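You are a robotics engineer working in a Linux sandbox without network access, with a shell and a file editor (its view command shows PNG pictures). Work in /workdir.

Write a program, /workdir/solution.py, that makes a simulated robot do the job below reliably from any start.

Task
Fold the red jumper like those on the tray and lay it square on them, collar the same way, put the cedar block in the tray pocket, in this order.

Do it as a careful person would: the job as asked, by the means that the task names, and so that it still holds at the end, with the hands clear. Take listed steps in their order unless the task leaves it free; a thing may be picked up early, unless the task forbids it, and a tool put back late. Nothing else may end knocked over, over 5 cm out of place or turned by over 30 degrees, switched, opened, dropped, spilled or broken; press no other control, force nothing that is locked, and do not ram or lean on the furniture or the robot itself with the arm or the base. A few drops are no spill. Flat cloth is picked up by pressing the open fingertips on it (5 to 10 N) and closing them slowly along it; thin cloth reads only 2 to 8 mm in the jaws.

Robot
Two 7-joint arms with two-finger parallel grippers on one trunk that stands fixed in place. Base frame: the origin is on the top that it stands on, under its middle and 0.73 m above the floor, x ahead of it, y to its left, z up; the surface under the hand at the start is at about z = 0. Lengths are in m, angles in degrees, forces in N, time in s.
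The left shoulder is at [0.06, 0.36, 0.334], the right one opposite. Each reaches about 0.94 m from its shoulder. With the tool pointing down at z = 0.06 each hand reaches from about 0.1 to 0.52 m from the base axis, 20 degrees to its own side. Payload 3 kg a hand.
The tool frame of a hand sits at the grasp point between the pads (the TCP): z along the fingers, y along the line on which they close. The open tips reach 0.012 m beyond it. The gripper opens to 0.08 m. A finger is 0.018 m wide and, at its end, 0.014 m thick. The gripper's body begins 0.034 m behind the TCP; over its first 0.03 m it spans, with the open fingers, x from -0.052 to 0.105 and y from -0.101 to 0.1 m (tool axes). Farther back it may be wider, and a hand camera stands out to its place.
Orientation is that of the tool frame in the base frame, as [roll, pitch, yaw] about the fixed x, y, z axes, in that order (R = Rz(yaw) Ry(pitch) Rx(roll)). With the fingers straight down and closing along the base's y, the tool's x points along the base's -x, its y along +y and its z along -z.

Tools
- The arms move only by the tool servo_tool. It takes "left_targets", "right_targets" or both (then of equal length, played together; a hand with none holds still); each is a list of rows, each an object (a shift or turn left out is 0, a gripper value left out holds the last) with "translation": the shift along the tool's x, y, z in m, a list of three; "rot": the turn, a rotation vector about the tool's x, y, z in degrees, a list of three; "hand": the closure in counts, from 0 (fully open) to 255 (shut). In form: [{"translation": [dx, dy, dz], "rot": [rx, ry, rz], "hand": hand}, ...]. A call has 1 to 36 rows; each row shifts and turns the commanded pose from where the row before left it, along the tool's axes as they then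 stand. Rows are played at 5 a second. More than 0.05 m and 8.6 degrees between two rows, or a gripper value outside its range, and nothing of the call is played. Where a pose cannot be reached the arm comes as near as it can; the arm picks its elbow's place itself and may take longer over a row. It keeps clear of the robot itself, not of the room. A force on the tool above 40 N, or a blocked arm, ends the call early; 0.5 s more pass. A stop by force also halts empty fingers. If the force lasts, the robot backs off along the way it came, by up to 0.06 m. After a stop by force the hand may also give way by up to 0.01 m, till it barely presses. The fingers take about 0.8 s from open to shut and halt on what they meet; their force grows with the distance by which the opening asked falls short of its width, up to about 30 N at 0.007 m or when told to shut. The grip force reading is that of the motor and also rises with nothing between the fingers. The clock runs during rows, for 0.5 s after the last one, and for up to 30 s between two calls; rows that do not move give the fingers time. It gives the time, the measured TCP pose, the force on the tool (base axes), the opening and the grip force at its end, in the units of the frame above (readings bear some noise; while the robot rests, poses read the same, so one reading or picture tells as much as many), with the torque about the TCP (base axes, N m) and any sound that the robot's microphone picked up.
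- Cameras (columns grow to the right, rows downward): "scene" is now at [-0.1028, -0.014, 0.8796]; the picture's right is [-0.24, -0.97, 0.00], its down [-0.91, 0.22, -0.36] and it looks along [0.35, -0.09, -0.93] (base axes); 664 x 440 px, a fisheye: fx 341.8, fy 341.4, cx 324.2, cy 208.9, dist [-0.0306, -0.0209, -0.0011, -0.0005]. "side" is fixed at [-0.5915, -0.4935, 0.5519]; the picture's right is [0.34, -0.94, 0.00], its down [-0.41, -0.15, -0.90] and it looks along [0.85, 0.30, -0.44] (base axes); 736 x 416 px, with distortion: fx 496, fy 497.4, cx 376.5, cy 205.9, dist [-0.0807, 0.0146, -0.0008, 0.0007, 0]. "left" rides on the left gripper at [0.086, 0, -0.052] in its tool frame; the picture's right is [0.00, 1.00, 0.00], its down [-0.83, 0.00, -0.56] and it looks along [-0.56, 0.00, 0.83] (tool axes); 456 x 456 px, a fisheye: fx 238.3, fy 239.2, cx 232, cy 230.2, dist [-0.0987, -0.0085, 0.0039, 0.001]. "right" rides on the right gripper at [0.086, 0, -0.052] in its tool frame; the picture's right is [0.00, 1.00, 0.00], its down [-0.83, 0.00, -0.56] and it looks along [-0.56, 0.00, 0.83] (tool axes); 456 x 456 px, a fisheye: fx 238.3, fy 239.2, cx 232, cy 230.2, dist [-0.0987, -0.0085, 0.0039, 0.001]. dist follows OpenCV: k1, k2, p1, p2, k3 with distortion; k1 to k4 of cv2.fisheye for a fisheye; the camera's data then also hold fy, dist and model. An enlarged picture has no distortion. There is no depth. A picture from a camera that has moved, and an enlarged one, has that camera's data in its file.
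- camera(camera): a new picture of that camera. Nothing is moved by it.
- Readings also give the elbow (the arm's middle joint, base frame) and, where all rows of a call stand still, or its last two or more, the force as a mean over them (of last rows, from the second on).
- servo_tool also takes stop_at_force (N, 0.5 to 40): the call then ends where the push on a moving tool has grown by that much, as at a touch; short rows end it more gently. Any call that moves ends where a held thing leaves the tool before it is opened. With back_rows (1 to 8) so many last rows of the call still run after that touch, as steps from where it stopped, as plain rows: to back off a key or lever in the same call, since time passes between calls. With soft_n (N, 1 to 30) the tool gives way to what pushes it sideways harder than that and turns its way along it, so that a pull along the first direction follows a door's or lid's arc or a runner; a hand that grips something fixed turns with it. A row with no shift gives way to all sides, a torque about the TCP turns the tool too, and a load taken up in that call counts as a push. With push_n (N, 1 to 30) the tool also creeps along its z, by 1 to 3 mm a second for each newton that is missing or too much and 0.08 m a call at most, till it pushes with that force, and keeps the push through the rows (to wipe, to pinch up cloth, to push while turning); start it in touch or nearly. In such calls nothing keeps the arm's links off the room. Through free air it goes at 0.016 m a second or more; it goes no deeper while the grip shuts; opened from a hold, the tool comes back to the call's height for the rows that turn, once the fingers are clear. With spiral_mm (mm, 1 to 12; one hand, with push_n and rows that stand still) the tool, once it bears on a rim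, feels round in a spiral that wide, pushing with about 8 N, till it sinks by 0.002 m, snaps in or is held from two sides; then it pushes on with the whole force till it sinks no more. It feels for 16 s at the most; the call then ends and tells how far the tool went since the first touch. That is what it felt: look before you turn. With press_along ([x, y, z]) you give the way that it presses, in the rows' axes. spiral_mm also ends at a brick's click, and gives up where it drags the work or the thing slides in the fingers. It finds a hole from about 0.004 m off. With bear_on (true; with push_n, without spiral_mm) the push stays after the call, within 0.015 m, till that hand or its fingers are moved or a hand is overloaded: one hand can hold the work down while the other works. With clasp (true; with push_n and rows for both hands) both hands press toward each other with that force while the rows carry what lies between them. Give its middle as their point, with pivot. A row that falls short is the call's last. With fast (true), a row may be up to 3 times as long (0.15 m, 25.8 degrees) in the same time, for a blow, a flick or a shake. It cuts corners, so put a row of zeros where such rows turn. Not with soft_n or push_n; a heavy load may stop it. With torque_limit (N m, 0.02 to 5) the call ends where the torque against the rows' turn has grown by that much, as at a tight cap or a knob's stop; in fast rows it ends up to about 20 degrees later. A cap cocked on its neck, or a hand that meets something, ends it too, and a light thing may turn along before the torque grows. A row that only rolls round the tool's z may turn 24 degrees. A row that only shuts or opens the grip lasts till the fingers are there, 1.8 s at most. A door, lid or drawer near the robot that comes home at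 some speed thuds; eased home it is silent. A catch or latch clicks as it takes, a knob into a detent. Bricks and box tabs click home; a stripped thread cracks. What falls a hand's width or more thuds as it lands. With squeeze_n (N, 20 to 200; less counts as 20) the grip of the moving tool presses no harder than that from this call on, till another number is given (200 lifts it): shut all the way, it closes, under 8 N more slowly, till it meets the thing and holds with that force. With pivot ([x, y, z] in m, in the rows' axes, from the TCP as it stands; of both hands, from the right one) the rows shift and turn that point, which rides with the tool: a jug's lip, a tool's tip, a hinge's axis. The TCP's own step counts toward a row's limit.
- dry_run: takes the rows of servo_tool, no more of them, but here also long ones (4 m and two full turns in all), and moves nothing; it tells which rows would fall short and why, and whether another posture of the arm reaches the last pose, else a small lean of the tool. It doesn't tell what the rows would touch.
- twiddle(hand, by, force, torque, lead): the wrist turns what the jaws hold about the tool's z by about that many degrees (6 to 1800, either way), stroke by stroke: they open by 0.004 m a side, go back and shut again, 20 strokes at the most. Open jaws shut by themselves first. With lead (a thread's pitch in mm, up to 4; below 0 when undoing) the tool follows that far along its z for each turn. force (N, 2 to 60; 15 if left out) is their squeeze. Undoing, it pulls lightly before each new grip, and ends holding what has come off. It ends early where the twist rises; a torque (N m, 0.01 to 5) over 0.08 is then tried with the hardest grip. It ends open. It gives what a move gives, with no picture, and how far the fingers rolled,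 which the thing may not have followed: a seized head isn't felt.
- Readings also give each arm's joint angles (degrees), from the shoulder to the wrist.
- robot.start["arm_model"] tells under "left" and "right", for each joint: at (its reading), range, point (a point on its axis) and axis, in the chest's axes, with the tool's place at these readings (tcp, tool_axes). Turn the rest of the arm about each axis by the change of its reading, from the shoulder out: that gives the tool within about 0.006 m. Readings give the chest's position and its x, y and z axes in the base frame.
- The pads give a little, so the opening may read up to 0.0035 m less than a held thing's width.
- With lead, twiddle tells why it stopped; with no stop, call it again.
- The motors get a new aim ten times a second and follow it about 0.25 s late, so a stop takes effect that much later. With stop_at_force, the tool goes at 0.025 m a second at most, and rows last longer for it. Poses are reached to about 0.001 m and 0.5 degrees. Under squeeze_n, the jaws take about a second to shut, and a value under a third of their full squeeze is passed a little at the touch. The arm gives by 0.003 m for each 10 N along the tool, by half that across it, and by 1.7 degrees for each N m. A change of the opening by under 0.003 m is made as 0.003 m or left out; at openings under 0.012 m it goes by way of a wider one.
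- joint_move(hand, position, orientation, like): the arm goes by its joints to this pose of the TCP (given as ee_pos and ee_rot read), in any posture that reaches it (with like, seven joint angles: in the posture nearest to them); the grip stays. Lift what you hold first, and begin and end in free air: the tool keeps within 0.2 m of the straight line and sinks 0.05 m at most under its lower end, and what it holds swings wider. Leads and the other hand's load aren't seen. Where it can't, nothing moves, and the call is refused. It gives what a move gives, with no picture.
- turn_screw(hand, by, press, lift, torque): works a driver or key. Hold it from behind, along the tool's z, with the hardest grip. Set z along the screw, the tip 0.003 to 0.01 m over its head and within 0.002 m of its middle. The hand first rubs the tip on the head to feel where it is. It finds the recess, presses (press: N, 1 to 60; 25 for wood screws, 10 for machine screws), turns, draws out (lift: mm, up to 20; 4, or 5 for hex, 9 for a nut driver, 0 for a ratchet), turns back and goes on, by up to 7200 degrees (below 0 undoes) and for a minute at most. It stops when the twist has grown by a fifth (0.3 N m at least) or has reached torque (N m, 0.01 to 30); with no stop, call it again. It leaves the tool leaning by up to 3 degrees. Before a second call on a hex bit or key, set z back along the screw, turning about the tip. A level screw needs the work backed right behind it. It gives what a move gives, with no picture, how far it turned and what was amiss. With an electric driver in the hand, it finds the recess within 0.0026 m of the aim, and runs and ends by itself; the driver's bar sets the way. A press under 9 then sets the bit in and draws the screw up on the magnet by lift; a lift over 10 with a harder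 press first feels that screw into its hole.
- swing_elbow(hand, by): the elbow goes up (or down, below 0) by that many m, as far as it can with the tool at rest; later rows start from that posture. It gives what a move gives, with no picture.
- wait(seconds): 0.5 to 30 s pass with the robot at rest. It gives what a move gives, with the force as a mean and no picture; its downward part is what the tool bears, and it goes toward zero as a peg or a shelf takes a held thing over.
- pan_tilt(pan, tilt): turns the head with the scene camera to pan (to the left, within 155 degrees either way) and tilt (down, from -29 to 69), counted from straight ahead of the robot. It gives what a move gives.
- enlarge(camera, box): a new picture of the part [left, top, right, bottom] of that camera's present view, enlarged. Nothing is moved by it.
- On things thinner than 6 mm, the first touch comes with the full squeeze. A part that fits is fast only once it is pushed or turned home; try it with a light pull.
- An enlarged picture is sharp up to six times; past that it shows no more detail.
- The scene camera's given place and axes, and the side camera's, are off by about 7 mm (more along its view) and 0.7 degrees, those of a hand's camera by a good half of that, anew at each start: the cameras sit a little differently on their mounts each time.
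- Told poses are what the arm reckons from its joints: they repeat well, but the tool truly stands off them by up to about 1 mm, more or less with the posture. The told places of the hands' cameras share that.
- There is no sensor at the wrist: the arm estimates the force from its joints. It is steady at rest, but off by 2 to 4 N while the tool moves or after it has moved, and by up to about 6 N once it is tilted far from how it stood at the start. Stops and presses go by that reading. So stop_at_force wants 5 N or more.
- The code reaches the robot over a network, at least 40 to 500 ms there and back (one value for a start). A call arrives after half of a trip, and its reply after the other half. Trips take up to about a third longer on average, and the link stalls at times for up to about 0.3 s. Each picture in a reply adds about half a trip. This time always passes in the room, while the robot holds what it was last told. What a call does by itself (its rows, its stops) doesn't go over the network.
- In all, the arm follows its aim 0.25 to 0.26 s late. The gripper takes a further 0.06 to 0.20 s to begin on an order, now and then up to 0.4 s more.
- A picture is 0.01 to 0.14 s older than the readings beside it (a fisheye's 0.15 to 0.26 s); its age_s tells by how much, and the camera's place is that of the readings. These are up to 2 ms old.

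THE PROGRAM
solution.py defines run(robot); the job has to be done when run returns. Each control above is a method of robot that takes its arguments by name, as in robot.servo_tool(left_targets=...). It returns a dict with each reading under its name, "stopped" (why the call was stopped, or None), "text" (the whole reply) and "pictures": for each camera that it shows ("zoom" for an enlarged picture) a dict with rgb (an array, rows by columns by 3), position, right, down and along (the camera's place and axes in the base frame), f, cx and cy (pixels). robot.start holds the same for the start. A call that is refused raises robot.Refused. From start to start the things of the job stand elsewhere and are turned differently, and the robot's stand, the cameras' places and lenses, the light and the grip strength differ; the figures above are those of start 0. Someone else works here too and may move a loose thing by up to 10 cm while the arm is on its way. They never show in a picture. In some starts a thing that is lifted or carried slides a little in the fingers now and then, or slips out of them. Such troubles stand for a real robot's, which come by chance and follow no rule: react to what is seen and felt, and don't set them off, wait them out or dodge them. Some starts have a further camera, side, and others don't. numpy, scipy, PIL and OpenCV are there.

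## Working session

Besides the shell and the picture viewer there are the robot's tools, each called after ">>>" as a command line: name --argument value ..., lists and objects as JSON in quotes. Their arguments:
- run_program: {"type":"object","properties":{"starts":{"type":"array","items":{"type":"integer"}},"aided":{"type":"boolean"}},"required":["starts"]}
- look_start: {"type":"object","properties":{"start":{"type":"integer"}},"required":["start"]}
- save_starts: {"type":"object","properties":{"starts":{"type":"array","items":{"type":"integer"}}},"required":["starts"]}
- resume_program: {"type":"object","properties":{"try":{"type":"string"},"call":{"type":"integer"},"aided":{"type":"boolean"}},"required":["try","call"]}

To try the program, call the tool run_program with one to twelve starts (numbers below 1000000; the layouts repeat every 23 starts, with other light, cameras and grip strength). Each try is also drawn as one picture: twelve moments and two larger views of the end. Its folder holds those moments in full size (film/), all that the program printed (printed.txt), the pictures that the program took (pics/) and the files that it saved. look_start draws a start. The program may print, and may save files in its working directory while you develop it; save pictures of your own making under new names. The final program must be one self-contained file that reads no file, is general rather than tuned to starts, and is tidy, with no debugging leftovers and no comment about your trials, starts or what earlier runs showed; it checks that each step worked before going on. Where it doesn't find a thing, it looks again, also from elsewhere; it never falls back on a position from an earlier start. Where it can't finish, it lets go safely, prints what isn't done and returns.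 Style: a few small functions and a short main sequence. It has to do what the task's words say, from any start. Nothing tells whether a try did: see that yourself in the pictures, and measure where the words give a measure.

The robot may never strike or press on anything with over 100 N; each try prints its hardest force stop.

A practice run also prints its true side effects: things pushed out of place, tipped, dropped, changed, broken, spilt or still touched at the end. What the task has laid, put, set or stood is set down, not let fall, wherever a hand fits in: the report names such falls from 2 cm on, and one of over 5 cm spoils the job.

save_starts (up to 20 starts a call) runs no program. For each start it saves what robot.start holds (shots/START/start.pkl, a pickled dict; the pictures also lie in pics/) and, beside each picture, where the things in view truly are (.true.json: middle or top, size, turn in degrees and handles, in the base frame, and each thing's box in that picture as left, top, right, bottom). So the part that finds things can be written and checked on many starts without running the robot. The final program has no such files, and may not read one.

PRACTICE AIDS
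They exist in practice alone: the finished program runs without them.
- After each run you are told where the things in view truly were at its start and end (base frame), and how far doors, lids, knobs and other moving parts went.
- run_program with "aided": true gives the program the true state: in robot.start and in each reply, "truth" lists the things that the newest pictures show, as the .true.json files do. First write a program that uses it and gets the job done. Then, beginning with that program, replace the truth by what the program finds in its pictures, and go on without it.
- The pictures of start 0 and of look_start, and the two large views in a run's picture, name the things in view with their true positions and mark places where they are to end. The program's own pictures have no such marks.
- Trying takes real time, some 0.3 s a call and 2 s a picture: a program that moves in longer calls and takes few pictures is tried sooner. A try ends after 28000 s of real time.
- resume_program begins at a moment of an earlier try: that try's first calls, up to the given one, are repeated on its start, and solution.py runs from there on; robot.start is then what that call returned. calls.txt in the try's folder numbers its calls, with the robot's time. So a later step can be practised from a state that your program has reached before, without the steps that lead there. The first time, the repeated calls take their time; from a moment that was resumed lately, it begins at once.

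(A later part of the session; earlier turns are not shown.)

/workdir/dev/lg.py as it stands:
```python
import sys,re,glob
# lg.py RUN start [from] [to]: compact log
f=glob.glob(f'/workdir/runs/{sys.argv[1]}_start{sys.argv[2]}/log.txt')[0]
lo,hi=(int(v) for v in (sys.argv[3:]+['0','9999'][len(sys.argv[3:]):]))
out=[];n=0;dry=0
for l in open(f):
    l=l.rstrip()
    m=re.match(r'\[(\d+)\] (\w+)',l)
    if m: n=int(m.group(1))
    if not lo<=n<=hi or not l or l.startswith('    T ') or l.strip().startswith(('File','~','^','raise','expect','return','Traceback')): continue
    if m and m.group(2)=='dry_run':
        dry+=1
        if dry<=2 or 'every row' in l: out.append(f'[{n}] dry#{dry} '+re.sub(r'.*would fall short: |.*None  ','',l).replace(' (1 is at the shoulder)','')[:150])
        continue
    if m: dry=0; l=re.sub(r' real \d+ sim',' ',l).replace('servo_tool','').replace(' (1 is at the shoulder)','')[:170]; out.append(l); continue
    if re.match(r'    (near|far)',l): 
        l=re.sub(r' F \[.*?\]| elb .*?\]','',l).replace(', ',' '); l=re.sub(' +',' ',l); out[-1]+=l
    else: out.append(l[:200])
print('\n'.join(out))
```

```bash
cd /workdir; python3 dev/lg.py 033 174 45 100 | cut -c1-330
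```

```text
[45]   84.8 stopped in row 6 (right hand): the force on the tool changed by as much as was asked; the commanded pose now l near [0.012 0.112 0.022] [-90. 11. 6.] w 0.0801 q [-20 -20 148 169 62 4 -23] ELBOWBACK
[46]   86.0 near [0.013 0.113 0.037] [-90. 11. 5.] w 0.0801 q [-1 -18 127 172 47 12 -12] ELBOWBACK
[47]   87.2 near [0.002 0.113 0.043] [-90. 11. 5.] w 0.0801 q [7 -18 120 172 45 13 -8] ELBOWBACK
[48]   89.3 stopped in row 7 (right hand): the force on the tool changed by as much as was asked; the commanded pose now l near [0.002 0.112 0.022] [-90. 11. 5.] w 0.0798 q [-13 -22 144 168 66 7 -24] ELBOWBACK
[49]   90.5 near [0.002 0.112 0.037] [-90. 11. 4.] w 0.0801 q [0 -18 128 171 50 11 -12] ELBOWBACK
TROUBLE eback (most recent call last):
    lean = take_block(b, table, hand, block, (0, 15, -15, 30, -30, 40, -40, 90), range(0, 45, 5))
<run_path>.Trouble: the fingers landed on the block
[50]   91.4 far [ 0.28 -0.66 0.3 ] [0. 0. 0.] w 0.0801 q [-26 -32 -27 152 -17 58 -40]
[51]   92.4 near [0.002 0.112 0.037] [-90. 11. 4.] w 0.0801 q [0 -18 128 171 50 11 -12] ELBOWBACK
[52]   95.7 near [0.271 0.114 0.199] [-36. 0. 0.] w 0.0801 q [11 -35 45 166 35 46 -11] ELBOWBACK
[53] joint_move  98.9 near [0.36 0.639 0.24 ] [0. 0. 0.] w 0.0801 q [-43 -16 0 151 0 45 -43]
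[54]   104.2 far [0.27 0.113 0.342] [ 90. -0. -20.] w 0.0801 q [26 8 45 107 -12 87 -15]
[55] joint_move  107.0 far [0.27 0.113 0.341] [ 90. -0. -20.] w 0.0801 q [83 6 -15 107 -6 86 -21]
block 0 [[ 0.008  0.004  0.11  85.601]]
[57]   112.8 far [ 0.278 -0.66 0.299] [0. 0. 0.] w 0.0801 q [17 -65 -61 148 -52 83 -11] ELBOWBACK
[58] joint_move  115.0 far [ 0.28 -0.66 0.3 ] [0. 0. 0.] w 0.0801 q [-26 -32 -27 152 -16 59 -40]
[59] joint_move  117.4 near [0.27 0.11 0.2 ] [-36. 0. 0.] w 0.0801 q [11 -34 45 166 35 46 -11] ELBOWBACK
[60] dry#1 ['every row is in reach']
chosen near [  0.004   0.11    0.018 -94.399   9.971  -0.767]
[61]   121.2 near [0.003 0.111 0.078] [-94. 12. 7.] w 0.0801 q [38 -22 86 173 37 26 -8] ELBOWBACK
block 0 [[ 0.003  0.008  0.113 83.66 ]]
block true [0.006 0.107 0.011] 84.0
[63]   122.8 near [0.008 0.113 0.043] [-94. 11. 6.] w 0.0801 q [6 -18 120 172 42 14 -12] ELBOWBACK
[64]   124.8 stopped in row 6 (right hand): the force on the tool changed by as much as was asked; the commanded pose now l near [0.008 0.113 0.022] [-94. 11. 6.] w 0.0801 q [-19 -20 148 169 64 4 -28] ELBOWBACK
[65]   126.0 near [0.008 0.113 0.037] [-94. 11. 5.] w 0.0801 q [0 -19 126 171 48 12 -16] ELBOWBACK
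[66]   127.1 near [0.013 0.113 0.043] [-94. 11. 6.] w 0.0801 q [6 -18 119 172 44 14 -14] ELBOWBACK
[67]   129.2 stopped in row 7 (right hand): the force on the tool changed by as much as was asked; the commanded pose now l near [0.013 0.112 0.022] [-94. 11. 6.] w 0.0798 q [-16 -21 145 169 65 6 -30] ELBOWBACK
[68]   130.5 near [0.013 0.112 0.038] [-94. 11. 5.] w 0.0801 q [0 -19 126 171 50 12 -19] ELBOWBACK
[69]   131.6 near [0.003 0.113 0.042] [-94. 11. 5.] w 0.0801 q [8 -19 120 171 47 15 -14] ELBOWBACK
[70]   133.6 stopped in row 6 (right hand): the force on the tool changed by as much as was asked; the commanded pose now l near [0.003 0.114 0.023] [-94. 11. 5.] w 0.0801 q [-13 -21 145 169 66 6 -28] ELBOWBACK
[71]   134.8 near [0.003 0.114 0.037] [-94. 11. 4.] w 0.0801 q [2 -19 127 171 52 12 -17] ELBOWBACK
TROUBLE eback (most recent call last):
    lean = take_block(b, table, hand, block, (0, 15, -15, 30, -30, 40, -40, 90), range(0, 45, 5))
<run_path>.Trouble: the fingers landed on the block
[72]   135.7 far [ 0.28 -0.66 0.3 ] [0. 0. 0.] w 0.0801 q [-26 -32 -27 152 -17 58 -40]
[73]   136.7 near [0.003 0.114 0.037] [-94. 11. 4.] w 0.0801 q [2 -19 127 171 52 12 -17] ELBOWBACK
[74]   140.0 near [0.271 0.115 0.2 ] [-36. 0. 0.] w 0.0801 q [10 -36 46 166 36 46 -12] ELBOWBACK
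[75] joint_move  142.6 near [0.36 0.64 0.24] [0. 0. 0.] w 0.0801 q [-41 -16 -2 151 0 45 -43]
[76]   148.0 far [0.27 0.113 0.341] [ 90. -0. -20.] w 0.0801 q [25 8 46 107 -12 86 -15]
[77] joint_move  150.7 far [0.27 0.113 0.342] [ 90. -0. -20.] w 0.0801 q [83 6 -14 107 -6 86 -21]
block 0 [[ 0.006  0.003  0.11  82.875]]
[79]   156.5 far [ 0.278 -0.66 0.3 ] [0. 0. 0.] w 0.0801 q [17 -65 -61 148 -52 83 -11] ELBOWBACK
[80] joint_move  158.7 far [ 0.28 -0.66 0.3 ] [0. 0. 0.] w 0.0801 q [-26 -32 -27 152 -17 59 -40]
[81] joint_move  161.2 near [0.27 0.11 0.2 ] [-36. 0. 0.] w 0.0801 q [11 -35 46 166 35 46 -11] ELBOWBACK
[82] dry#1 ['every row is in reach']
chosen near [  0.003   0.11    0.018 -97.125   0.62    4.961]
[83]   164.2 near [0.002 0.109 0.078] [-97. 2. 10.] w 0.0801 q [40 -15 76 172 39 28 -20]
block 0 [[ 0.003  0.008  0.113 84.289]]
block true [0.006 0.107 0.011] 84.0
[85]   166.2 near [0.008 0.113 0.043] [-97. 1. 9.] w 0.0801 q [-14 -9 129 172 41 15 -23]
[86]   168.4 near [0.009 0.113 0.018] [-97. 1. 9.] w 0.0801 q [-20 -20 144 166 81 14 -54] ELBOWBACK
[87]   169.9 near [0.009 0.113 0.018] [-97. 1. 5.] w 0.0314 q [-20 -20 144 166 81 14 -54] ELBOWBACK
[88]   173.6 near [0.27 0.11 0.2 ] [-36. 0. 0.] w 0.0314 q [8 -37 50 165 38 47 -13] ELBOWBACK
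[89] dry#1 ['every row is in reach']
chosen near [  0.38   -0.213   0.018 -36.307  -4.029   2.961]
[90]   177.7 near [ 0.38 -0.213 0.052] [-36. -4. 3.] w 0.0314 q [26 53 40 95 -38 52 46]
[91]   180.2 near [ 0.379 -0.213 0.017] [-36. -4. 3.] w 0.0314 q [27 57 39 94 -41 50 47]
[92]   181.4 near [ 0.379 -0.213 0.016] [-36. -4. 3.] w 0.0563 q [27 57 38 94 -41 50 47]
[93]   183.2 near [ 0.38 -0.212 0.157] [-36. -4. 3.] w 0.0563 q [21 44 47 97 -33 60 44]
[94]   188.0 near [0.359 0.64 0.239] [0. 0. 0.] w 0.0563 q [-52 -16 10 151 4 45 -46]
[95] joint_move  189.2 near [0.36 0.64 0.24] [0. 0. 0.] w 0.0563 q [-43 -16 0 151 0 45 -43]
[96] pan_tilt  190.9
[98] joint_move  194.0 far [ 0.4 -0.28 0.24] [70. 0. 0.] w 0.0801 q [-23 -34 39 160 27 51 -77]
[99] joint_move  196.0 near [0.363 0.4 0.372] [ 0. -20. 0.] w 0.0563 q [-12 -32 5 141 0 90 -8]
where [0.036 0.633] [0.184 0.22 ]
```

```bash
cd /workdir; python3 dev/lg.py 033 174 100 150 | cut -c1-420
```

```text
[101] joint_move  200.5 near [0.25 0.536 0.372] [-90. -31. -9.] w 0.0563 q [-64 -36 25 143 -2 100 -137]
[103] joint_move  205.9 near [0.25 0.663 0.372] [ 90. -0. -20.] w 0.0563 q [-45 -25 -16 135 4 86 31]
end [0.14  0.703] [0.14  0.685] -176.1 [0.022 0.556 0.148 0.701]
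[105] joint_move  209.8 near [0.14 0.694 0.109] [ 4. -0. -0.] w 0.0563 q [-72 -4 -5 166 -1 19 -72]
[106]   211.6 near [0.141 0.694 0.018] [4. 0. 0.] w 0.0445 q [-75 18 0 162 3 0 -75]
[107]   213.5 near [0.14 0.694 0.012] [4. 0. 0.] w 0.0445 q [-76 19 0 162 3 -1 -75]
[108]   217.3 near [0.14 0.694 0.012] [4. 0. 0.] w 0.0028 q [-76 19 0 162 3 -1 -75]
[109]   223.9 near [0.439 0.249 0.78 ] [92. 10. -3.] w 0.0028 q [-71 -23 49 58 30 125 89]
hang yaw 92.0 neck off -38.495 length 0.753 held 1
[111]   229.0 near [0.439 0.741 0.42 ] [92. 0. 0.] w 0.0028 q [-78 -5 31 111 3 74 45]
[112]   233.0 far [0.418 0.331 0.241] [90. 3. 2.] w 0.0801 q [-92 -56 135 60 35 74 -41]
[113] joint_move REFUSED it found no way there; nothing moved
[114]   234.4 far [0.42 0.331 0.242] [90. 3. 2.] w 0.0801 q [-93 -56 135 59 35 74 -41]
cuff [0.429 0.342] beyond 0.012 94.165
[116] joint_move REFUSED it found no way there; nothing moved
[117]   236.7 far [0.429 0.342 0.11 ] [94. -1. 9.] w 0.0801 q [-96 -65 141 63 47 59 -52]
[118]   238.1 far [0.429 0.342 0.018] [94. -1. 9.] w 0.0501 q [-98 -75 143 57 50 54 -52]
[119]   240.0 far [0.43 0.345 0.015] [94. -1. 9.] w 0.0498 q [-98 -76 143 56 50 54 -52]
[120]   247.2 far [0.43 0.345 0.015] [94. -1. 9.] w 0.0053 q [-99 -76 143 56 50 54 -52]
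[121]   250.4 near [0.42 0.69 0.4 ] [92. 0. 0.] w 0.0028 q [-78 -15 32 123 9 70 42] far [0.421 0.07 0.396] [90. 0. 20.] w 0.005 q [-68 16 119 122 -2 50 -39]
[122]   252.4 near [0.23 0.695 0.341] [92. 0. 0.] w 0.0028 q [-80 -32 16 148 9 64 21] far [0.231 0.065 0.339] [90. 0. 10.] w 0.005 q [-74 26 143 142 -16 51 -10]
[123]   258.1 near [0.23 0.765 0.34 ] [92. 0. 0.] w 0.0028 q [-84 -20 16 138 6 62 20] far [ 0.231 -0.006 0.342] [90. 0. 10.] w 0.005 q [-78 40 143 150 -23 57 -8]
taut 0.38
[125]   262.7 near [0.525 0.758 0.046] [92. 30. 0.] w 0.0028 q [-78 43 36 124 20 0 18] far [0.524 0.001 0.071] [90. 30. 10.] w 0.005 q [-118 -35 165 132 33 -15 -73]
[126]   267.1  ['left hand out of reach, approached as far as the arm can: row 5 (row 5: joint 3, 6 at its end; short by 0.007 m and 4.0 degrees)'] near [0.488 0.752 0.027] [92. 0. 0.] w 0.0028 q [-41 35 -2 120 7 23 44] far [0.494 0.006 0.036] [90. 0. 10.] w 0.0036 q [-132 -49 164 91 -150 -33 104]
SHORT 0.014
[127]   268.4 far [0.494 0.006 0.036] [90. 7. 10.] w 0.0347 q [-132 -49 164 91 -150 -33 104]
[128]   269.5  ['left hand out of reach, approached as far as the arm can: row 1 (row 1: joint 3, 6 at its end; short by 0.034 m and 0.0 degrees)'] far [0.493 0.005 0.047] [90. 7. 10.] w 0.0347 q [-132 -47 163 92 -149 -33 104]
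STUCK 0 3
[129] swing_elbow  270.6  ['left hand out of reach, approached as far as the arm can: row 1'] far [0.493 0.005 0.047] [90. 7. 10.] w 0.0347 q [-132 -47 163 92 -149 -33 104]
[130]   271.5  ['left hand out of reach, approached as far as the arm can: row 1 (row 1: joint 3, 6 at its end; short by 0.02 m and 1.0 degrees)'] far [0.492 0.003 0.057] [90. 7. 10.] w 0.0347 q [-131 -46 162 94 -149 -33 104]
STUCK 0 4
[131] swing_elbow  272.6  ['left hand out of reach, approached as far as the arm can: row 1'] far [0.492 0.003 0.057] [90. 7. 10.] w 0.0347 q [-131 -46 162 94 -149 -33 103]
[132]   273.6  ['left hand out of reach, approached as far as the arm can: row 1 (row 1: joint 3, 6 at its end; short by 0.017 m and 1.0 degrees)'] far [0.491 0.002 0.066] [90. 7. 10.] w 0.0347 q [-132 -44 164 94 -152 -33 106]
SHORT 0.06
TROUBLE ~~~~~~^^^^^^
<run_path>.Trouble: a hand fell short
[133]   274.5  ['left hand out of reach, approached as far as the arm can: row 1 (row 1: joint 3, 6 at its end; short by 0.032 m and 3.0 degrees)'] far [0.488 0.002 0.07 ] [90. 0. 0.] w 0.0347 q [-131 -44 163 95 -152 -33 106]
STUCK 0 5
[134] swing_elbow  275.6  ['left hand out of reach, approached as far as the arm can: row 1'] far [0.488 0.002 0.07 ] [90. 0. 0.] w 0.0347 q [-131 -44 163 95 -152 -33 106]
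[135]   276.6  ['left hand out of reach, approached as far as the arm can: row 1 (row 1: joint 3, 6 at its end; short by 0.032 m and 3.0 degrees)'] far [0.487 0. 0.073] [90. 0. 0.] w 0.0347 q [-130 -43 163 96 -152 -33 106]
STUCK 0 6
[136] swing_elbow  277.7  ['left hand out of reach, approached as far as the arm can: row 1'] far [0.486 0.001 0.073] [90. 0. 0.] w 0.0347 q [-130 -43 163 96 -152 -33 106]
[137]   278.7  ['left hand out of reach, approached as far as the arm can: row 1 (row 1: joint 3, 6 at its end; short by 0.03 m and 3.0 degrees)'] far [0.484 0. 0.075] [90. 0. 0.] w 0.0347 q [-130 -42 162 96 -152 -33 106]
SHORT 0.138
TROUBLE ~~~~~~^^^^^^
<run_path>.Trouble: a hand fell short
[138]   279.6  ['left hand out of reach, approached as far as the arm can: row 1 (row 1: joint 3, 6 at its end; short by 0.043 m and 4.0 degrees)'] far [ 0.483 -0. 0.078] [90. 0. 0.] w 0.0347 q [-130 -42 162 96 -152 -33 106]
STUCK 0 4
[139] swing_elbow  280.6  ['left hand out of reach, approached as far as the arm can: row 1'] far [ 0.484 -0. 0.078] [90. 0. 0.] w 0.0347 q [-130 -42 162 96 -152 -33 106]
[140]   281.6  ['left hand out of reach, approached as far as the arm can: row 1 (row 1: joint 3, 6 at its end; short by 0.041 m and 4.0 degrees)'] far [ 0.481 -0.001 0.081] [90. 0. 0.] w 0.0347 q [-130 -41 162 97 -152 -33 106]
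STUCK 0 5
[141] swing_elbow  282.6  ['left hand out of reach, approached as far as the arm can: row 1'] far [ 0.481 -0.001 0.08 ] [90. 0. 0.] w 0.0347 q [-130 -41 162 97 -152 -33 106]
[142]   283.6  ['left hand out of reach, approached as far as the arm can: row 1 (row 1: joint 3, 6 at its end; short by 0.033 m and 4.0 degrees)'] far [ 0.476 -0.002 0.089] [90. 0. 0.] w 0.0347 q [-130 -40 164 98 -156 -33 111]
SHORT 0.122
TROUBLE ~~~~~~^^^^^^
<run_path>.Trouble: a hand fell short
[143]   284.6  ['left hand out of reach, approached as far as the arm can: row 1 (row 1: joint 3, 6 at its end; short by 0.038 m and 4.0 degrees)'] far [ 0.475 -0.003 0.092] [89. 0. 0.] w 0.0347 q [-130 -39 163 98 -156 -33 110]
STUCK 0 4
[144] swing_elbow  285.7  ['left hand out of reach, approached as far as the arm can: row 1'] far [ 0.475 -0.003 0.092] [89. 0. 0.] w 0.0347 q [-130 -39 163 98 -156 -33 111]
[145]   286.7  ['left hand out of reach, approached as far as the arm can: row 1 (row 1: joint 3, 6 at its end; short by 0.036 m and 4.0 degrees)'] far [ 0.474 -0.004 0.094] [89. 0. 0.] w 0.0347 q [-129 -39 163 99 -156 -33 110]
STUCK 0 5
[146] swing_elbow  287.8  ['left hand out of reach, approached as far as the arm can: row 1'] far [ 0.474 -0.004 0.094] [89. 0. 0.] w 0.0347 q [-129 -39 163 99 -156 -33 110]
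[147]   288.7  ['left hand out of reach, approached as far as the arm can: row 1 (row 1: joint 3, 6 at its end; short by 0.035 m and 4.0 degrees)'] far [ 0.472 -0.004 0.096] [89. 0. 0.] w 0.0347 q [-128 -38 162 100 -157 -33 111]
SHORT 0.113
TROUBLE ~~~~~~^^^^^^
<run_path>.Trouble: a hand fell short
TROUBLE Traceback (most recent call last):
    f, length, hem = lay_out(b, table)
<run_path>.Trouble: the jumper wouldn't lie flat
[148]   290.1 far [ 0.471 -0.004 0.096] [89. 9. 9.] w 0.0647 q [-128 -38 162 99 -157 -33 111]
[149]   291.1  ['left hand out of reach, approached as far as the arm can: row 1 (row 1: joint 3, 6 at its end; short by 0.02 m and 0.0 degrees)'] far [ 0.47 -0.005 0.101] [46. 0. 0.] w 0.0647 q [-128 -38 162 100 -157 -33 111]
STUCK 0 9
[150] swing_elbow  292.2  ['left hand out of reach, approached as far as the arm can: row 1'] far [ 0.47 -0.005 0.101] [46. 0. 0.] w 0.0647 q [-128 -38 162 100 -157 -33 111]
```

```bash
cd /workdir; python3 dev/lg.py 033 142 112 150 | cut -c1-400; echo; echo; python3 dev/lg.py 033 178 125 150 | cut -c1-400
```

```text
[112] joint_move  240.9 near [0.36 0.64 0.24] [0. 0. 0.] w 0.0299 q [-42 -16 -1 151 -1 45 -42]
[113] joint_move  243.8 far [0.25 0.013 0.342] [ 90. -0. -20.] w 0.0304 q [48 -12 18 128 -5 82 -24]
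table 0.619 rim 0.06 pile [ 0.208 -0.051] [ 1.    -0.021] [0.176 0.183]
[115] joint_move  247.1 far [ 0.4 -0.28 0.24] [70. 0. 0.] w 0.0304 q [-23 -34 38 160 27 51 -77]
[116] joint_move  248.7 near [0.429 0.386 0.342] [0. 0. 0.] w 0.0299 q [-28 -35 22 148 14 65 -15]
[117]   250.2 near [0.489 0.387 0.342] [ 0. -18. 0.] w 0.0299 q [-32 -11 27 126 3 82 -7]
package 0.17 [-0.102  0.097] 0.199 ends [-0.105  0.092] [-0.097  0.101] v [0.001 0.175] height 0.053
[119]   252.0 near [0.429 0.386 0.341] [0. 0. 0.] w 0.0299 q [-29 -35 22 148 14 65 -16]
[120] joint_move  254.6 near [0.383 0.448 0.118] [-87. -3. 1.] w 0.0299 q [18 -9 -37 166 -18 25 -88]
[121]   258.3 far [0.391 0.315 0.117] [93. 2. 23.] w 0.0304 q [34 50 33 93 -31 25 -15]
[122] joint_move  260.5 far [0.39 0.316 0.118] [93. 2. 23.] w 0.0304 q [66 43 -3 94 26 23 -50]
[123]   262.1 near [0.383 0.447 0.028] [-87. 2. 3.] w 0.0546 q [-4 16 -4 165 22 -4 -116] far [0.39 0.315 0.029] [93. 2. 23.] w 0.0546 q [64 54 1 89 26 17 -53]
[124]   264.8 near [0.384 0.448 0.021] [-87. 2. 3.] w 0.0546 q [-8 18 0 165 21 -6 -116] far [0.391 0.321 0.02 ] [93. 2. 23.] w 0.0546 q [64 56 1 87 26 17 -53]
[125]   267.1 near [0.385 0.448 0.021] [-87. 2. 3.] w 0.0356 q [-7 18 -1 165 21 -6 -116] far [0.391 0.322 0.02 ] [93. 2. 23.] w 0.0351 q [64 56 1 87 26 17 -53]
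[126]   269.4 near [0.385 0.448 0.022] [-87. 2. 3.] w 0.0177 q [-7 18 -1 165 21 -6 -116] far [0.392 0.322 0.02 ] [93. 2. 23.] w 0.0166 q [64 56 1 86 26 17 -52]
[127]   270.9 stopped in row 2 (left hand): the held thing left the tool; the commanded pose is now the measured one near [0.385 0.448 0.023] [-87. 2. 3.] w 0.014 q [-6 18 -2 165 21 -6 -116] far [0.392 0.323 0.021] [93. 2. 23.] w 0.0135 q [64 56 1 87 26 17 -52]
[128]   271.9 near [0.386 0.448 0.023] [-87. 2. 3.] w 0.0073 q [-7 18 -1 165 21 -6 -116] far [0.392 0.323 0.021] [93. 2. 23.] w 0.0062 q [64 56 1 87 26 17 -52]
tips [ 0.067  0.126 -0.054  0.127] aside 0.007 half 0.065
[129]   273.0 stopped in row 2 (left hand): the arm was blocked (arm near the other arm); the commanded pose is now the meas ['the left wrist leant on something, up to 18 near [0.387 0.449 0.029] [-87. -12. 0.] w 0.0073 q [0 16 -7 164 25 -1 -119] far [0.394 0.321 0.025] [ 93. -13. 20.] w 0.006 q [63 56 2 86 26 20 -53]
SHORT 0.248
TROUBLE ~~~~~^^^^^^
<run_path>.Trouble: stopped in row 2 (left hand): the arm was blocked (arm near the other arm); the commanded pose is now the measured one
[130]   274.3  ['the left wrist leant on something, up to 10 N'] far [0.394 0.321 0.024] [93. -0. 23.] w 0.0361 q [63 56 2 86 26 20 -52]
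[131]   275.2  ['left hand out of reach, approached as far as the arm can: row 1 (row 1: the arm would meet the other arm; short by 0.024 m and 0.0 degrees)', 'the left w far [0.393 0.32 0.024] [56. 0. 0.] w 0.0361 q [63 56 2 86 26 20 -52]
STUCK 0 9
[132] swing_elbow  276.2  ['left hand out of reach, approached as far as the arm can: row 1', 'the left wrist leant on something, up to 8 N'] far [0.393 0.32 0.024] [56. 0. 0.] w 0.0361 q [63 56 2 86 26 20 -52]
[133]   277.1  ['left hand out of reach, approached as far as the arm can: row 1 (row 1: the arm would meet the other arm; short by 0.025 m and 0.0 degrees)', 'the left w far [0.393 0.32 0.024] [56. 0. 0.] w 0.0361 q [63 56 2 86 26 20 -52]
STUCK 0 10
[134] swing_elbow  278.1  ['left hand out of reach, approached as far as the arm can: row 1', 'the left wrist leant on something, up to 8 N'] far [0.393 0.32 0.024] [56. 0. 0.] w 0.0361 q [63 56 2 86 26 20 -52]
[135]   279.0  ['left hand out of reach, approached as far as the arm can: row 1 (row 1: the arm would meet the other arm; short by 0.025 m and 0.0 degrees)', 'the left w far [0.393 0.32 0.024] [56. 0. 0.] w 0.0361 q [63 56 2 86 26 20 -52]
SHORT 0.244
[136]   281.2  ['right hand out of reach, approached as far as the arm can: row 7 (row 7: the arm would meet the other arm; short by 0.011 m and 1.0 degrees)', 'the right near [0.348 0.332 0.199] [-87. -14. 7.] w 0.007 q [23 -29 -18 166 -14 53 -70]
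STUCK 6 13
[137] swing_elbow  282.2  ['right hand out of reach, approached as far as the arm can: row 1'] near [0.348 0.333 0.199] [-87. -14. 7.] w 0.007 q [23 -29 -18 166 -14 54 -70]
[138]   283.1  ['right hand out of reach, approached as far as the arm can: row 1 (row 1: the arm would meet the other arm; short by 0.028 m and 2.0 degrees)'] near [0.348 0.333 0.199] [-87. -14. 7.] w 0.007 q [23 -29 -18 166 -14 54 -70]
STUCK 0 8
[139] swing_elbow  284.1  ['right hand out of reach, approached as far as the arm can: row 1'] near [0.348 0.333 0.199] [-87. -14. 7.] w 0.007 q [23 -29 -18 166 -14 54 -70]
[140]   285.0  ['right hand out of reach, approached as far as the arm can: row 1 (row 1: the arm would meet the other arm; short by 0.028 m and 2.0 degrees)'] near [0.348 0.333 0.199] [-87. -14. 7.] w 0.007 q [23 -29 -18 166 -14 54 -70]
SHORT 0.151
[141]   286.3 near [0.347 0.332 0.199] [-87. -11. 4.] w 0.0372 q [23 -29 -18 166 -14 54 -70]
[142] pan_tilt  287.9
[143] joint_move  290.6 near [0.36 0.64 0.24] [0. 0. 0.] w 0.0372 q [-43 -16 0 151 0 45 -43]
[144] joint_move  293.9 far [ 0.38 -0.231 0.342] [ 90. -0. -20.] w 0.0361 q [39 -31 -7 146 -21 77 -50]
block 0 [[  0.003   0.381  -0.298 145.008]]
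[146] joint_move  297.0 far [ 0.381 -0.297 0.2 ] [10. 0. 0.] w 0.0361 q [-25 -33 42 166 31 44 -22]
[147] dry#1 ['every row is in reach']
chosen far [ 0.381 -0.298  0.018 55.008 -0.     0.   ]
[148]   299.3 far [ 0.38 -0.298 0.078] [55. 0. 0.] w 0.0801 q [-35 2 44 169 -7 10 -39]
block 0 [[  0.009   0.383  -0.292 144.782]]
block true [ 0.385 -0.297  0.011] 145.0
[150]   300.8 far [ 0.383 -0.292 0.042] [55. 0. 0.] w 0.0801 q [-19 13 20 163 -44 6 -11]


[125] joint_move  299.4 far [ 0.4 -0.28 0.24] [70. 0. 0.] w 0.0306 q [-23 -34 38 160 27 51 -77]
[126] joint_move  302.3 near [0.404 0.263 0.342] [ 0. -20. -0.] w 0.0296 q [22 -22 -8 137 2 83 15]
package 0.176 [-0.097  0.105] 0.202 ends [-0.094  0.1  ] [-0.094  0.103] v [-0.001  0.175] height 0.053
[128] joint_move  306.1 near [0.392 0.332 0.118] [-91. -6. 3.] w 0.0296 q [26 -7 -22 164 -11 29 -77]
[129] joint_move  309.2 far [0.39 0.2 0.118] [89. -6. 23.] w 0.0306 q [50 30 10 115 34 22 -62]
[130]   311.4 near [0.392 0.332 0.029] [-91. -6. 3.] w 0.0637 q [9 14 -4 162 -8 11 -78] far [0.391 0.2 0.029] [89. -6. 23.] w 0.0645 q [46 43 14 111 36 14 -68]
[131]   314.8 near [0.391 0.332 0.018] [-91. -6. 3.] w 0.0637 q [9 17 -4 161 -8 9 -78] far [0.39 0.206 0.02 ] [89. -6. 23.] w 0.0644 q [47 44 14 109 36 14 -67]
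[132]   317.8 near [0.391 0.332 0.018] [-91. -6. 3.] w 0.0426 q [9 16 -4 161 -8 10 -78] far [0.389 0.207 0.02 ] [89. -6. 23.] w 0.0421 q [47 44 14 109 36 14 -68]
[133]   319.6 stopped in row 2 (left hand): the held thing left the tool; the commanded pose is now the measured one ['the right forearm leant on something, up to 5 N'] near [0.391 0.332 0.021] [-91. -6. 3.] w 0.0218 q [9 16 -4 161 -8 10 -78] far [0.389 0.207 0.023] [89. -6. 23.] w 0.0224 q [47 44 14 109 36 14 -68]
[134]   322.4 near [0.391 0.332 0.021] [-91. -6. 3.] w 0.0095 q [8 16 -4 161 -8 10 -78] far [0.389 0.207 0.025] [89. -6. 23.] w 0.0101 q [46 44 15 110 36 14 -68]
tips [ 0.066  0.138 -0.055  0.138] aside 0.006 half 0.064
[135]   323.4 stopped in row 1 (left hand): the arm was blocked (arm near the other arm); the commanded pose is now the meas near [0.391 0.331 0.022] [-91. -18. 0.] w 0.0094 q [8 16 -4 161 -8 10 -78] far [0.389 0.207 0.026] [ 89. -17. 20.] w 0.01 q [46 44 14 110 36 14 -68]
SHORT 0.252
TROUBLE ~~~~~^^^^^^
<run_path>.Trouble: stopped in row 1 (left hand): the arm was blocked (arm near the other arm); the commanded pose is now the measured one
[136]   324.9 far [0.39 0.207 0.025] [90. -6. 23.] w 0.04 q [46 44 15 110 36 14 -68]
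[137]   327.9 far [0.388 0.032 0.199] [49. 0. 0.] w 0.04 q [64 5 -14 134 2 41 -1]
[138]   331.0 near [0.329 0.295 0.057] [-91. -16. 5.] w 0.009 q [12 4 2 166 -4 26 -74]
[139]   333.4 stopped in row 7 (left hand): the force on the tool changed by as much as was asked; the commanded pose now li near [0.332 0.295 0.033] [-91. -16. 5.] w 0.0091 q [12 10 1 166 -5 19 -73]
[140]   335.3 near [0.332 0.295 0.033] [-91. -14. 5.] w 0.0389 q [12 10 2 166 -5 20 -73]
[141]   339.0 near [0.329 0.294 0.199] [-11. -13. 3.] w 0.0391 q [4 -29 11 167 6 55 -1]
REDO
[142] joint_move  342.5 far [ 0.4 -0.281 0.24 ] [70. 0. 0.] w 0.04 q [-23 -34 38 160 27 51 -77]
[143] joint_move  344.4 near [0.363 0.4 0.372] [ 0. -20. 0.] w 0.0391 q [-12 -32 5 141 0 90 -8]
where [0.304 0.243] [0.16  0.196]
[145] joint_move  347.2 near [0.304 0.18 0.372] [-90. -5. 24.] w 0.0391 q [16 -36 24 143 -2 88 -56] ELBOWBACK
[147] joint_move  352.4 near [0.304 0.306 0.372] [ 90. -34. -12.] w 0.0391 q [-4 -33 4 143 14 104 88]
end [0.262 0.334] [0.271 0.327] -54.799 [0.342 0.312 0.357 0.199]
[149] joint_move  356.6 near [0.267 0.331 0.109] [-55. -27. 29.] w 0.0391 q [34 -6 -14 166 -22 58 -17]
[150]   358.3 near [0.267 0.33 0.02 ] [-55. -20. 28.] w 0.0451 q [37 13 -18 167 -29 32 -7]
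```

```bash
cd /workdir; cat dev/col.py dev/kin.py | head -80; grep -h "leant" runs/03[23]_start*/log.txt | sed -E 's/.*(the (left|right) [a-z ]+ leant[^]]*)\].*/\1/' | sort | uniq -c | sort -rn | head -20; for r in 029 032 033; do echo RUN $r; grep -c "leant" runs/${r}_start*/log.txt | tr '\n' ' '; done; grep -n "HOME =" fin_032/a_arms.py fin_029/a_arms.py; sed -n '/^def lay_on_pile/,/^def pat/p' fin_032/c_job.py
```

```text
exec(open('/workdir/dev/kin.py').read())
np.set_printoptions(suppress=True,precision=3,linewidth=200)
def caps(h,q):
    x,R,P,A=fk(h,q); z=R[:,2]
    w7=x-0.207*z
    return {'upper':(P[1],P[3]),'fore':(P[3],P[4]),'w56':(P[4]-0.03*A[5],P[4]+0.03*A[5]),'w7':(x-0.26*z,x-0.1*z),'palm':(x-0.06*z-0.075*R[:,1],x-0.06*z+0.075*R[:,1]),'cam':(x-0.06*z,x-0.06*z+0.086*R[:,0])}
def seg(a,b):
    t=np.linspace(0,1,25)[:,None]; return np.linalg.norm((a[0]+t*(a[1]-a[0]))[:,None]-(b[0]+t*(b[1]-b[0]))[None],axis=2).min()
def pairs(qn,qf,near):
    far='left' if near=='right' else 'right'
    N,F=caps(near,qn),caps(far,qf)
    return sorted((round(seg(a,b),3),i,j) for i,a in N.items() for j,b in F.items())[:5]
if __name__=='__main__':
  for lab,qn,qf,near in [('113 ok',[-53,18,41,161,54,1,-158],[68,53,-4,86,0,28,-24],'right'),('115 meet',[2,6,-13,160,40,18,-140],[63,51,-1,84,2,34,-29],'right'),
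    ('151 meet',[-40,5,26,161,31,16,-134],[-88,-60,143,82,47,41,-51],'right'),('B90 ok',[-37,12,30,164,-17,14,-80],[55,42,6,104,16,30,-45],'left'),('B92 ok',[-44,-39,33,157,29,86,-121],[54,22,8,97,17,69,-36],'left'),
    ('69 meet',[-1,35,-37,120,36,36,-148],[43,47,33,62,-25,75,-17],'right')]:
    print(lab,pairs(qn,qf,near))
    for h,q in ((near,qn),('left' if near=='right' else 'right',qf)):
        x,R,P,A=fk(h,q); m=np.array([1,1 if near=='left' else -1,1]); print('   tcp',x*m,'elbow',P[3]*m,'wrist',P[4]*m,'w7',(x-0.207*R[:,2])*m)
import numpy as np
from scipy.spatial.transform import Rotation as Rot
import pickle
M = pickle.load(open('/workdir/shots/0/start.pkl','rb'))['arm_model']
CH = np.array([0,0,0.334])
def rod(a, t):
    K = np.array([[0,-a[2],a[1]],[a[2],0,-a[0]],[-a[1],a[0],0]])
    return np.eye(3)+np.sin(t)*K+(1-np.cos(t))*K@K
def fk(h, q):
    m = M[h]; R = np.eye(3); t = np.zeros(3); pts=[]; axes=[]
    for i in range(7):
        a = np.array(m['axis'][i]); a=a/np.linalg.norm(a); p = np.array(m['point'][i])
        pts.append(R@p+t+CH); axes.append(R@a)
        Ri = rod(a, np.radians(q[i]-m['at'][i]))
        t = t + R@(p-Ri@p); R = R@Ri
    return R@np.array(m['tcp'])+t+CH, R@np.array(m['tool_axes']).T, np.array(pts), np.array(axes)
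def ik(h, p, R, q0, it=100):
    q = np.array(q0,float); lo,hi = np.array(M[h]['range']).T
    for _ in range(it):
        x,Rx,pts,axes = fk(h,q)
        e = np.r_[p-x, 0.3*Rot.from_matrix(R@Rx.T).as_rotvec()]
        if np.linalg.norm(e)<3e-4: break
        J = np.vstack([np.cross(axes,x-pts).T, 0.3*axes.T])
        free = np.ones(7)
        for _ in range(3):
            Jf = J*free
            dq = np.degrees(Jf.T@np.linalg.solve(Jf@Jf.T+1e-4*np.eye(6), e))
            hit = ((q>=hi-1e-6)&(dq>0))|((q<=lo+1e-6)&(dq<0))
            if not hit.any(): break
            free[hit]=0
        q = np.clip(q+dq*min(1,10/np.abs(dq).max()),lo,hi)
    return q, np.linalg.norm(e)
      4 the left wrist leant on something, up to 8 N'
      2 the left wrist leant on something, up to 10 N'
      1 the right forearm leant on something, up to 9 N'
      1 the right forearm leant on something, up to 5 N'
      1 the left wrist leant on something, up to 18 N'
RUN 029
runs/029_start0/log.txt:0 runs/029_start101/log.txt:0 runs/029_start109/log.txt:0 runs/029_start129/log.txt:0 runs/029_start2/log.txt:0 runs/029_start24/log.txt:0 runs/029_start26/log.txt:0 runs/029_start51/log.txt:0 runs/029_start54/log.txt:0 runs/029_start76/log.txt:0 runs/029_start84/log.txt:0 runs/029_start87/log.txt:0 RUN 032
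runs/032_start100/log.txt:0 runs/032_start20/log.txt:0 runs/032_start23/log.txt:0 runs/032_start29/log.txt:0 runs/032_start33/log.txt:0 runs/032_start39/log.txt:0 runs/032_start42/log.txt:0 runs/032_start61/log.txt:0 runs/032_start67/log.txt:0 runs/032_start73/log.txt:0 runs/032_start81/log.txt:0 runs/032_start82/log.txt:0 RUN 033
runs/033_start140/log.txt:0 runs/033_start142/log.txt:8 runs/033_start146/log.txt:0 runs/033_start150/log.txt:0 runs/033_start153/log.txt:0 runs/033_start157/log.txt:0 runs/033_start158/log.txt:0 runs/033_start164/log.txt:0 runs/033_start167/log.txt:0 runs/033_start168/log.txt:0 runs/033_start174/log.txt:0 runs/033_start178/log.txt:1 fin_032/a_arms.py:22:HOME = {NEAR: np.array([0.36, 0.64, 0.24, 0, 0, 0]), FAR: np.array([0.4, -0.28, 0.24, 70, 0, 0])}
fin_029/a_arms.py:22:HOME = {NEAR: np.array([0.36, 0.64, 0.24, 0, 0, 0]), FAR: np.array([0.4, -0.28, 0.24, 70, 0, 0])}
def lay_on_pile(b, table, f, length):
    """Take the bundle by its collar end with both hands and turn it over onto the pile."""
    b.tag = 'tray2'  #dbg
    vars(table).update(vars(look_at_pile(b, table, Table)))
    log('table', table.edge, 'rim', table.rim, 'pile', table.pile().origin, table.pile().along, table.size)  #dbg
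    b.tag = 'two'  #dbg
    cloth = search(b, NEAR, f.at(0, 0.09), lambda pic: Cloth(pic, 0.012))
    if DRY: sides, top = np.array([-0.09, 0.09]), 0.175  #dbg
    else:  #dbg
      \u, v = f.of(cloth.points).T
      \sides = span(u[(v > 0.07) & (v < 0.12)])
      \top = min(np.mean([span(v[np.abs(u - at) < 0.015])[1] for at in (-0.06, 0.06)]), length + 0.008)
      \log('package', top, sides, np.ptp(sides), 'ends', span(u[v < 0.04]), span(u[v > 0.12]), 'v', span(v), 'height', b.truth()['top_z'] if b.truth() else '')  #dbg
    half, bite, inset = 0.065, 0.055, 0.013
    if VAR: bite, inset = 0.06, 0.022  #dbg
    free = top - inset - bite
    spots = pair(b, f.at(sides.mean(), free + bite / 2), 0.028, half, f.side, 10 * f.side - 3 * f.along)
    pinch(b, spots, bite, rows=10, steps=3, force=9)
    tips = np.array([f.of((b.at(h) + 0.012 * b.axes(h)[:, 2])[:2]) for h in HANDS])
    aside, half = tips[:, 0].mean() - sides.mean(), np.ptp(tips[:, 0]) / 2 + 0.004
    log('tips', tips.ravel(), 'aside', aside, 'half', half)  #dbg
    b.together(*[pair(b, f.at(sides.mean(), free + v), z, half, f.side, (-12, 8)) for v, z in ((0.005, 0.1), (-0.035, 0.2), (-0.015, 0.27))], speed=0.13)
    b.tr(); b.shot('carry', camera='side')  #dbg
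    pile, skew = table.pile(), 0.009 + 0.004 * table.ahead

    def at(v, z, lean, u=0):
        xy = pile.at(aside + u, v)
        return pair(b, xy, PILE_TOP + z, half, pile.side, -pile.along * max(lean, min((0.22 - xy[0]) * 400, 45)) * (table.ahead > 0))
    start, end = (-0.094, free - top / 2 + 0.015) if table.ahead > 0 else (-0.112, free - top / 2 + 0.006)
    b.together(at(0.04 * table.ahead - 0.04, 0.21, 15), at(start, free + 0.04, 25, skew), speed=0.15, rest=2)
    b.tr(); b.shot('over', camera='side'); b.shot('overscene', [*pile.origin, 0.1], 0.17)  #dbg
    b.together(at(start, free + 0.012, 25, skew), at(start + 0.04, free + 0.002, 25, skew), at(end - 0.025, 0.07, 25), at(end, 0.043, 25), speed=0.1)
    b.tr(); b.shot('down', camera='side')  #dbg
    b.fingers(HANDS, 0.045)
    b.together(at(end + 0.01, 0.052, 20), at(end + 0.07, 0.05, 10), at(end + 0.08, 0.14, 10), speed=0.1)
    b.move({h: [pose((0.36, pile.origin[1] + 0.2 * SIDE[h]), 0.26, -70 * SIDE[h])] for h in HANDS})


def look_at_pile(b, table, find):
    x, y = table.pile().origin
    return search(b, FAR, (max(x, 0.25), y), find)


def check_pile(b, table):
    """See that the jumper has the pile's size and lies square on it."""
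    b.tag = 'final'  #dbg
    cloth = look_at_pile(b, table, lambda pic: Cloth(pic, PILE_TOP + 0.016))
    edges = np.array([span(c) for c in table.pile().of(cloth.points).T])
    off = edges - np.outer(table.size / 2, (-1, 1))
    fill = len(cloth.points) * CELL ** 2 / np.ptp(edges, axis=1).prod()
    log('FINAL size', np.ptp(edges, axis=1), 'pile', table.size, 'off', off.ravel(), 'fill', fill, 'truth', table.pile().of(b.truth()['corners'][:, :2]).ravel() if b.truth() else '', *([b.truth()['top_z'], b.truth()['centre'][2]] if b.truth() else [])); b.shot('finalzoom', [*table.pile().origin, 0.07], 0.14, FAR); b.shot('end', camera='side')  #dbg


def pat(b, table):  #dbg
```

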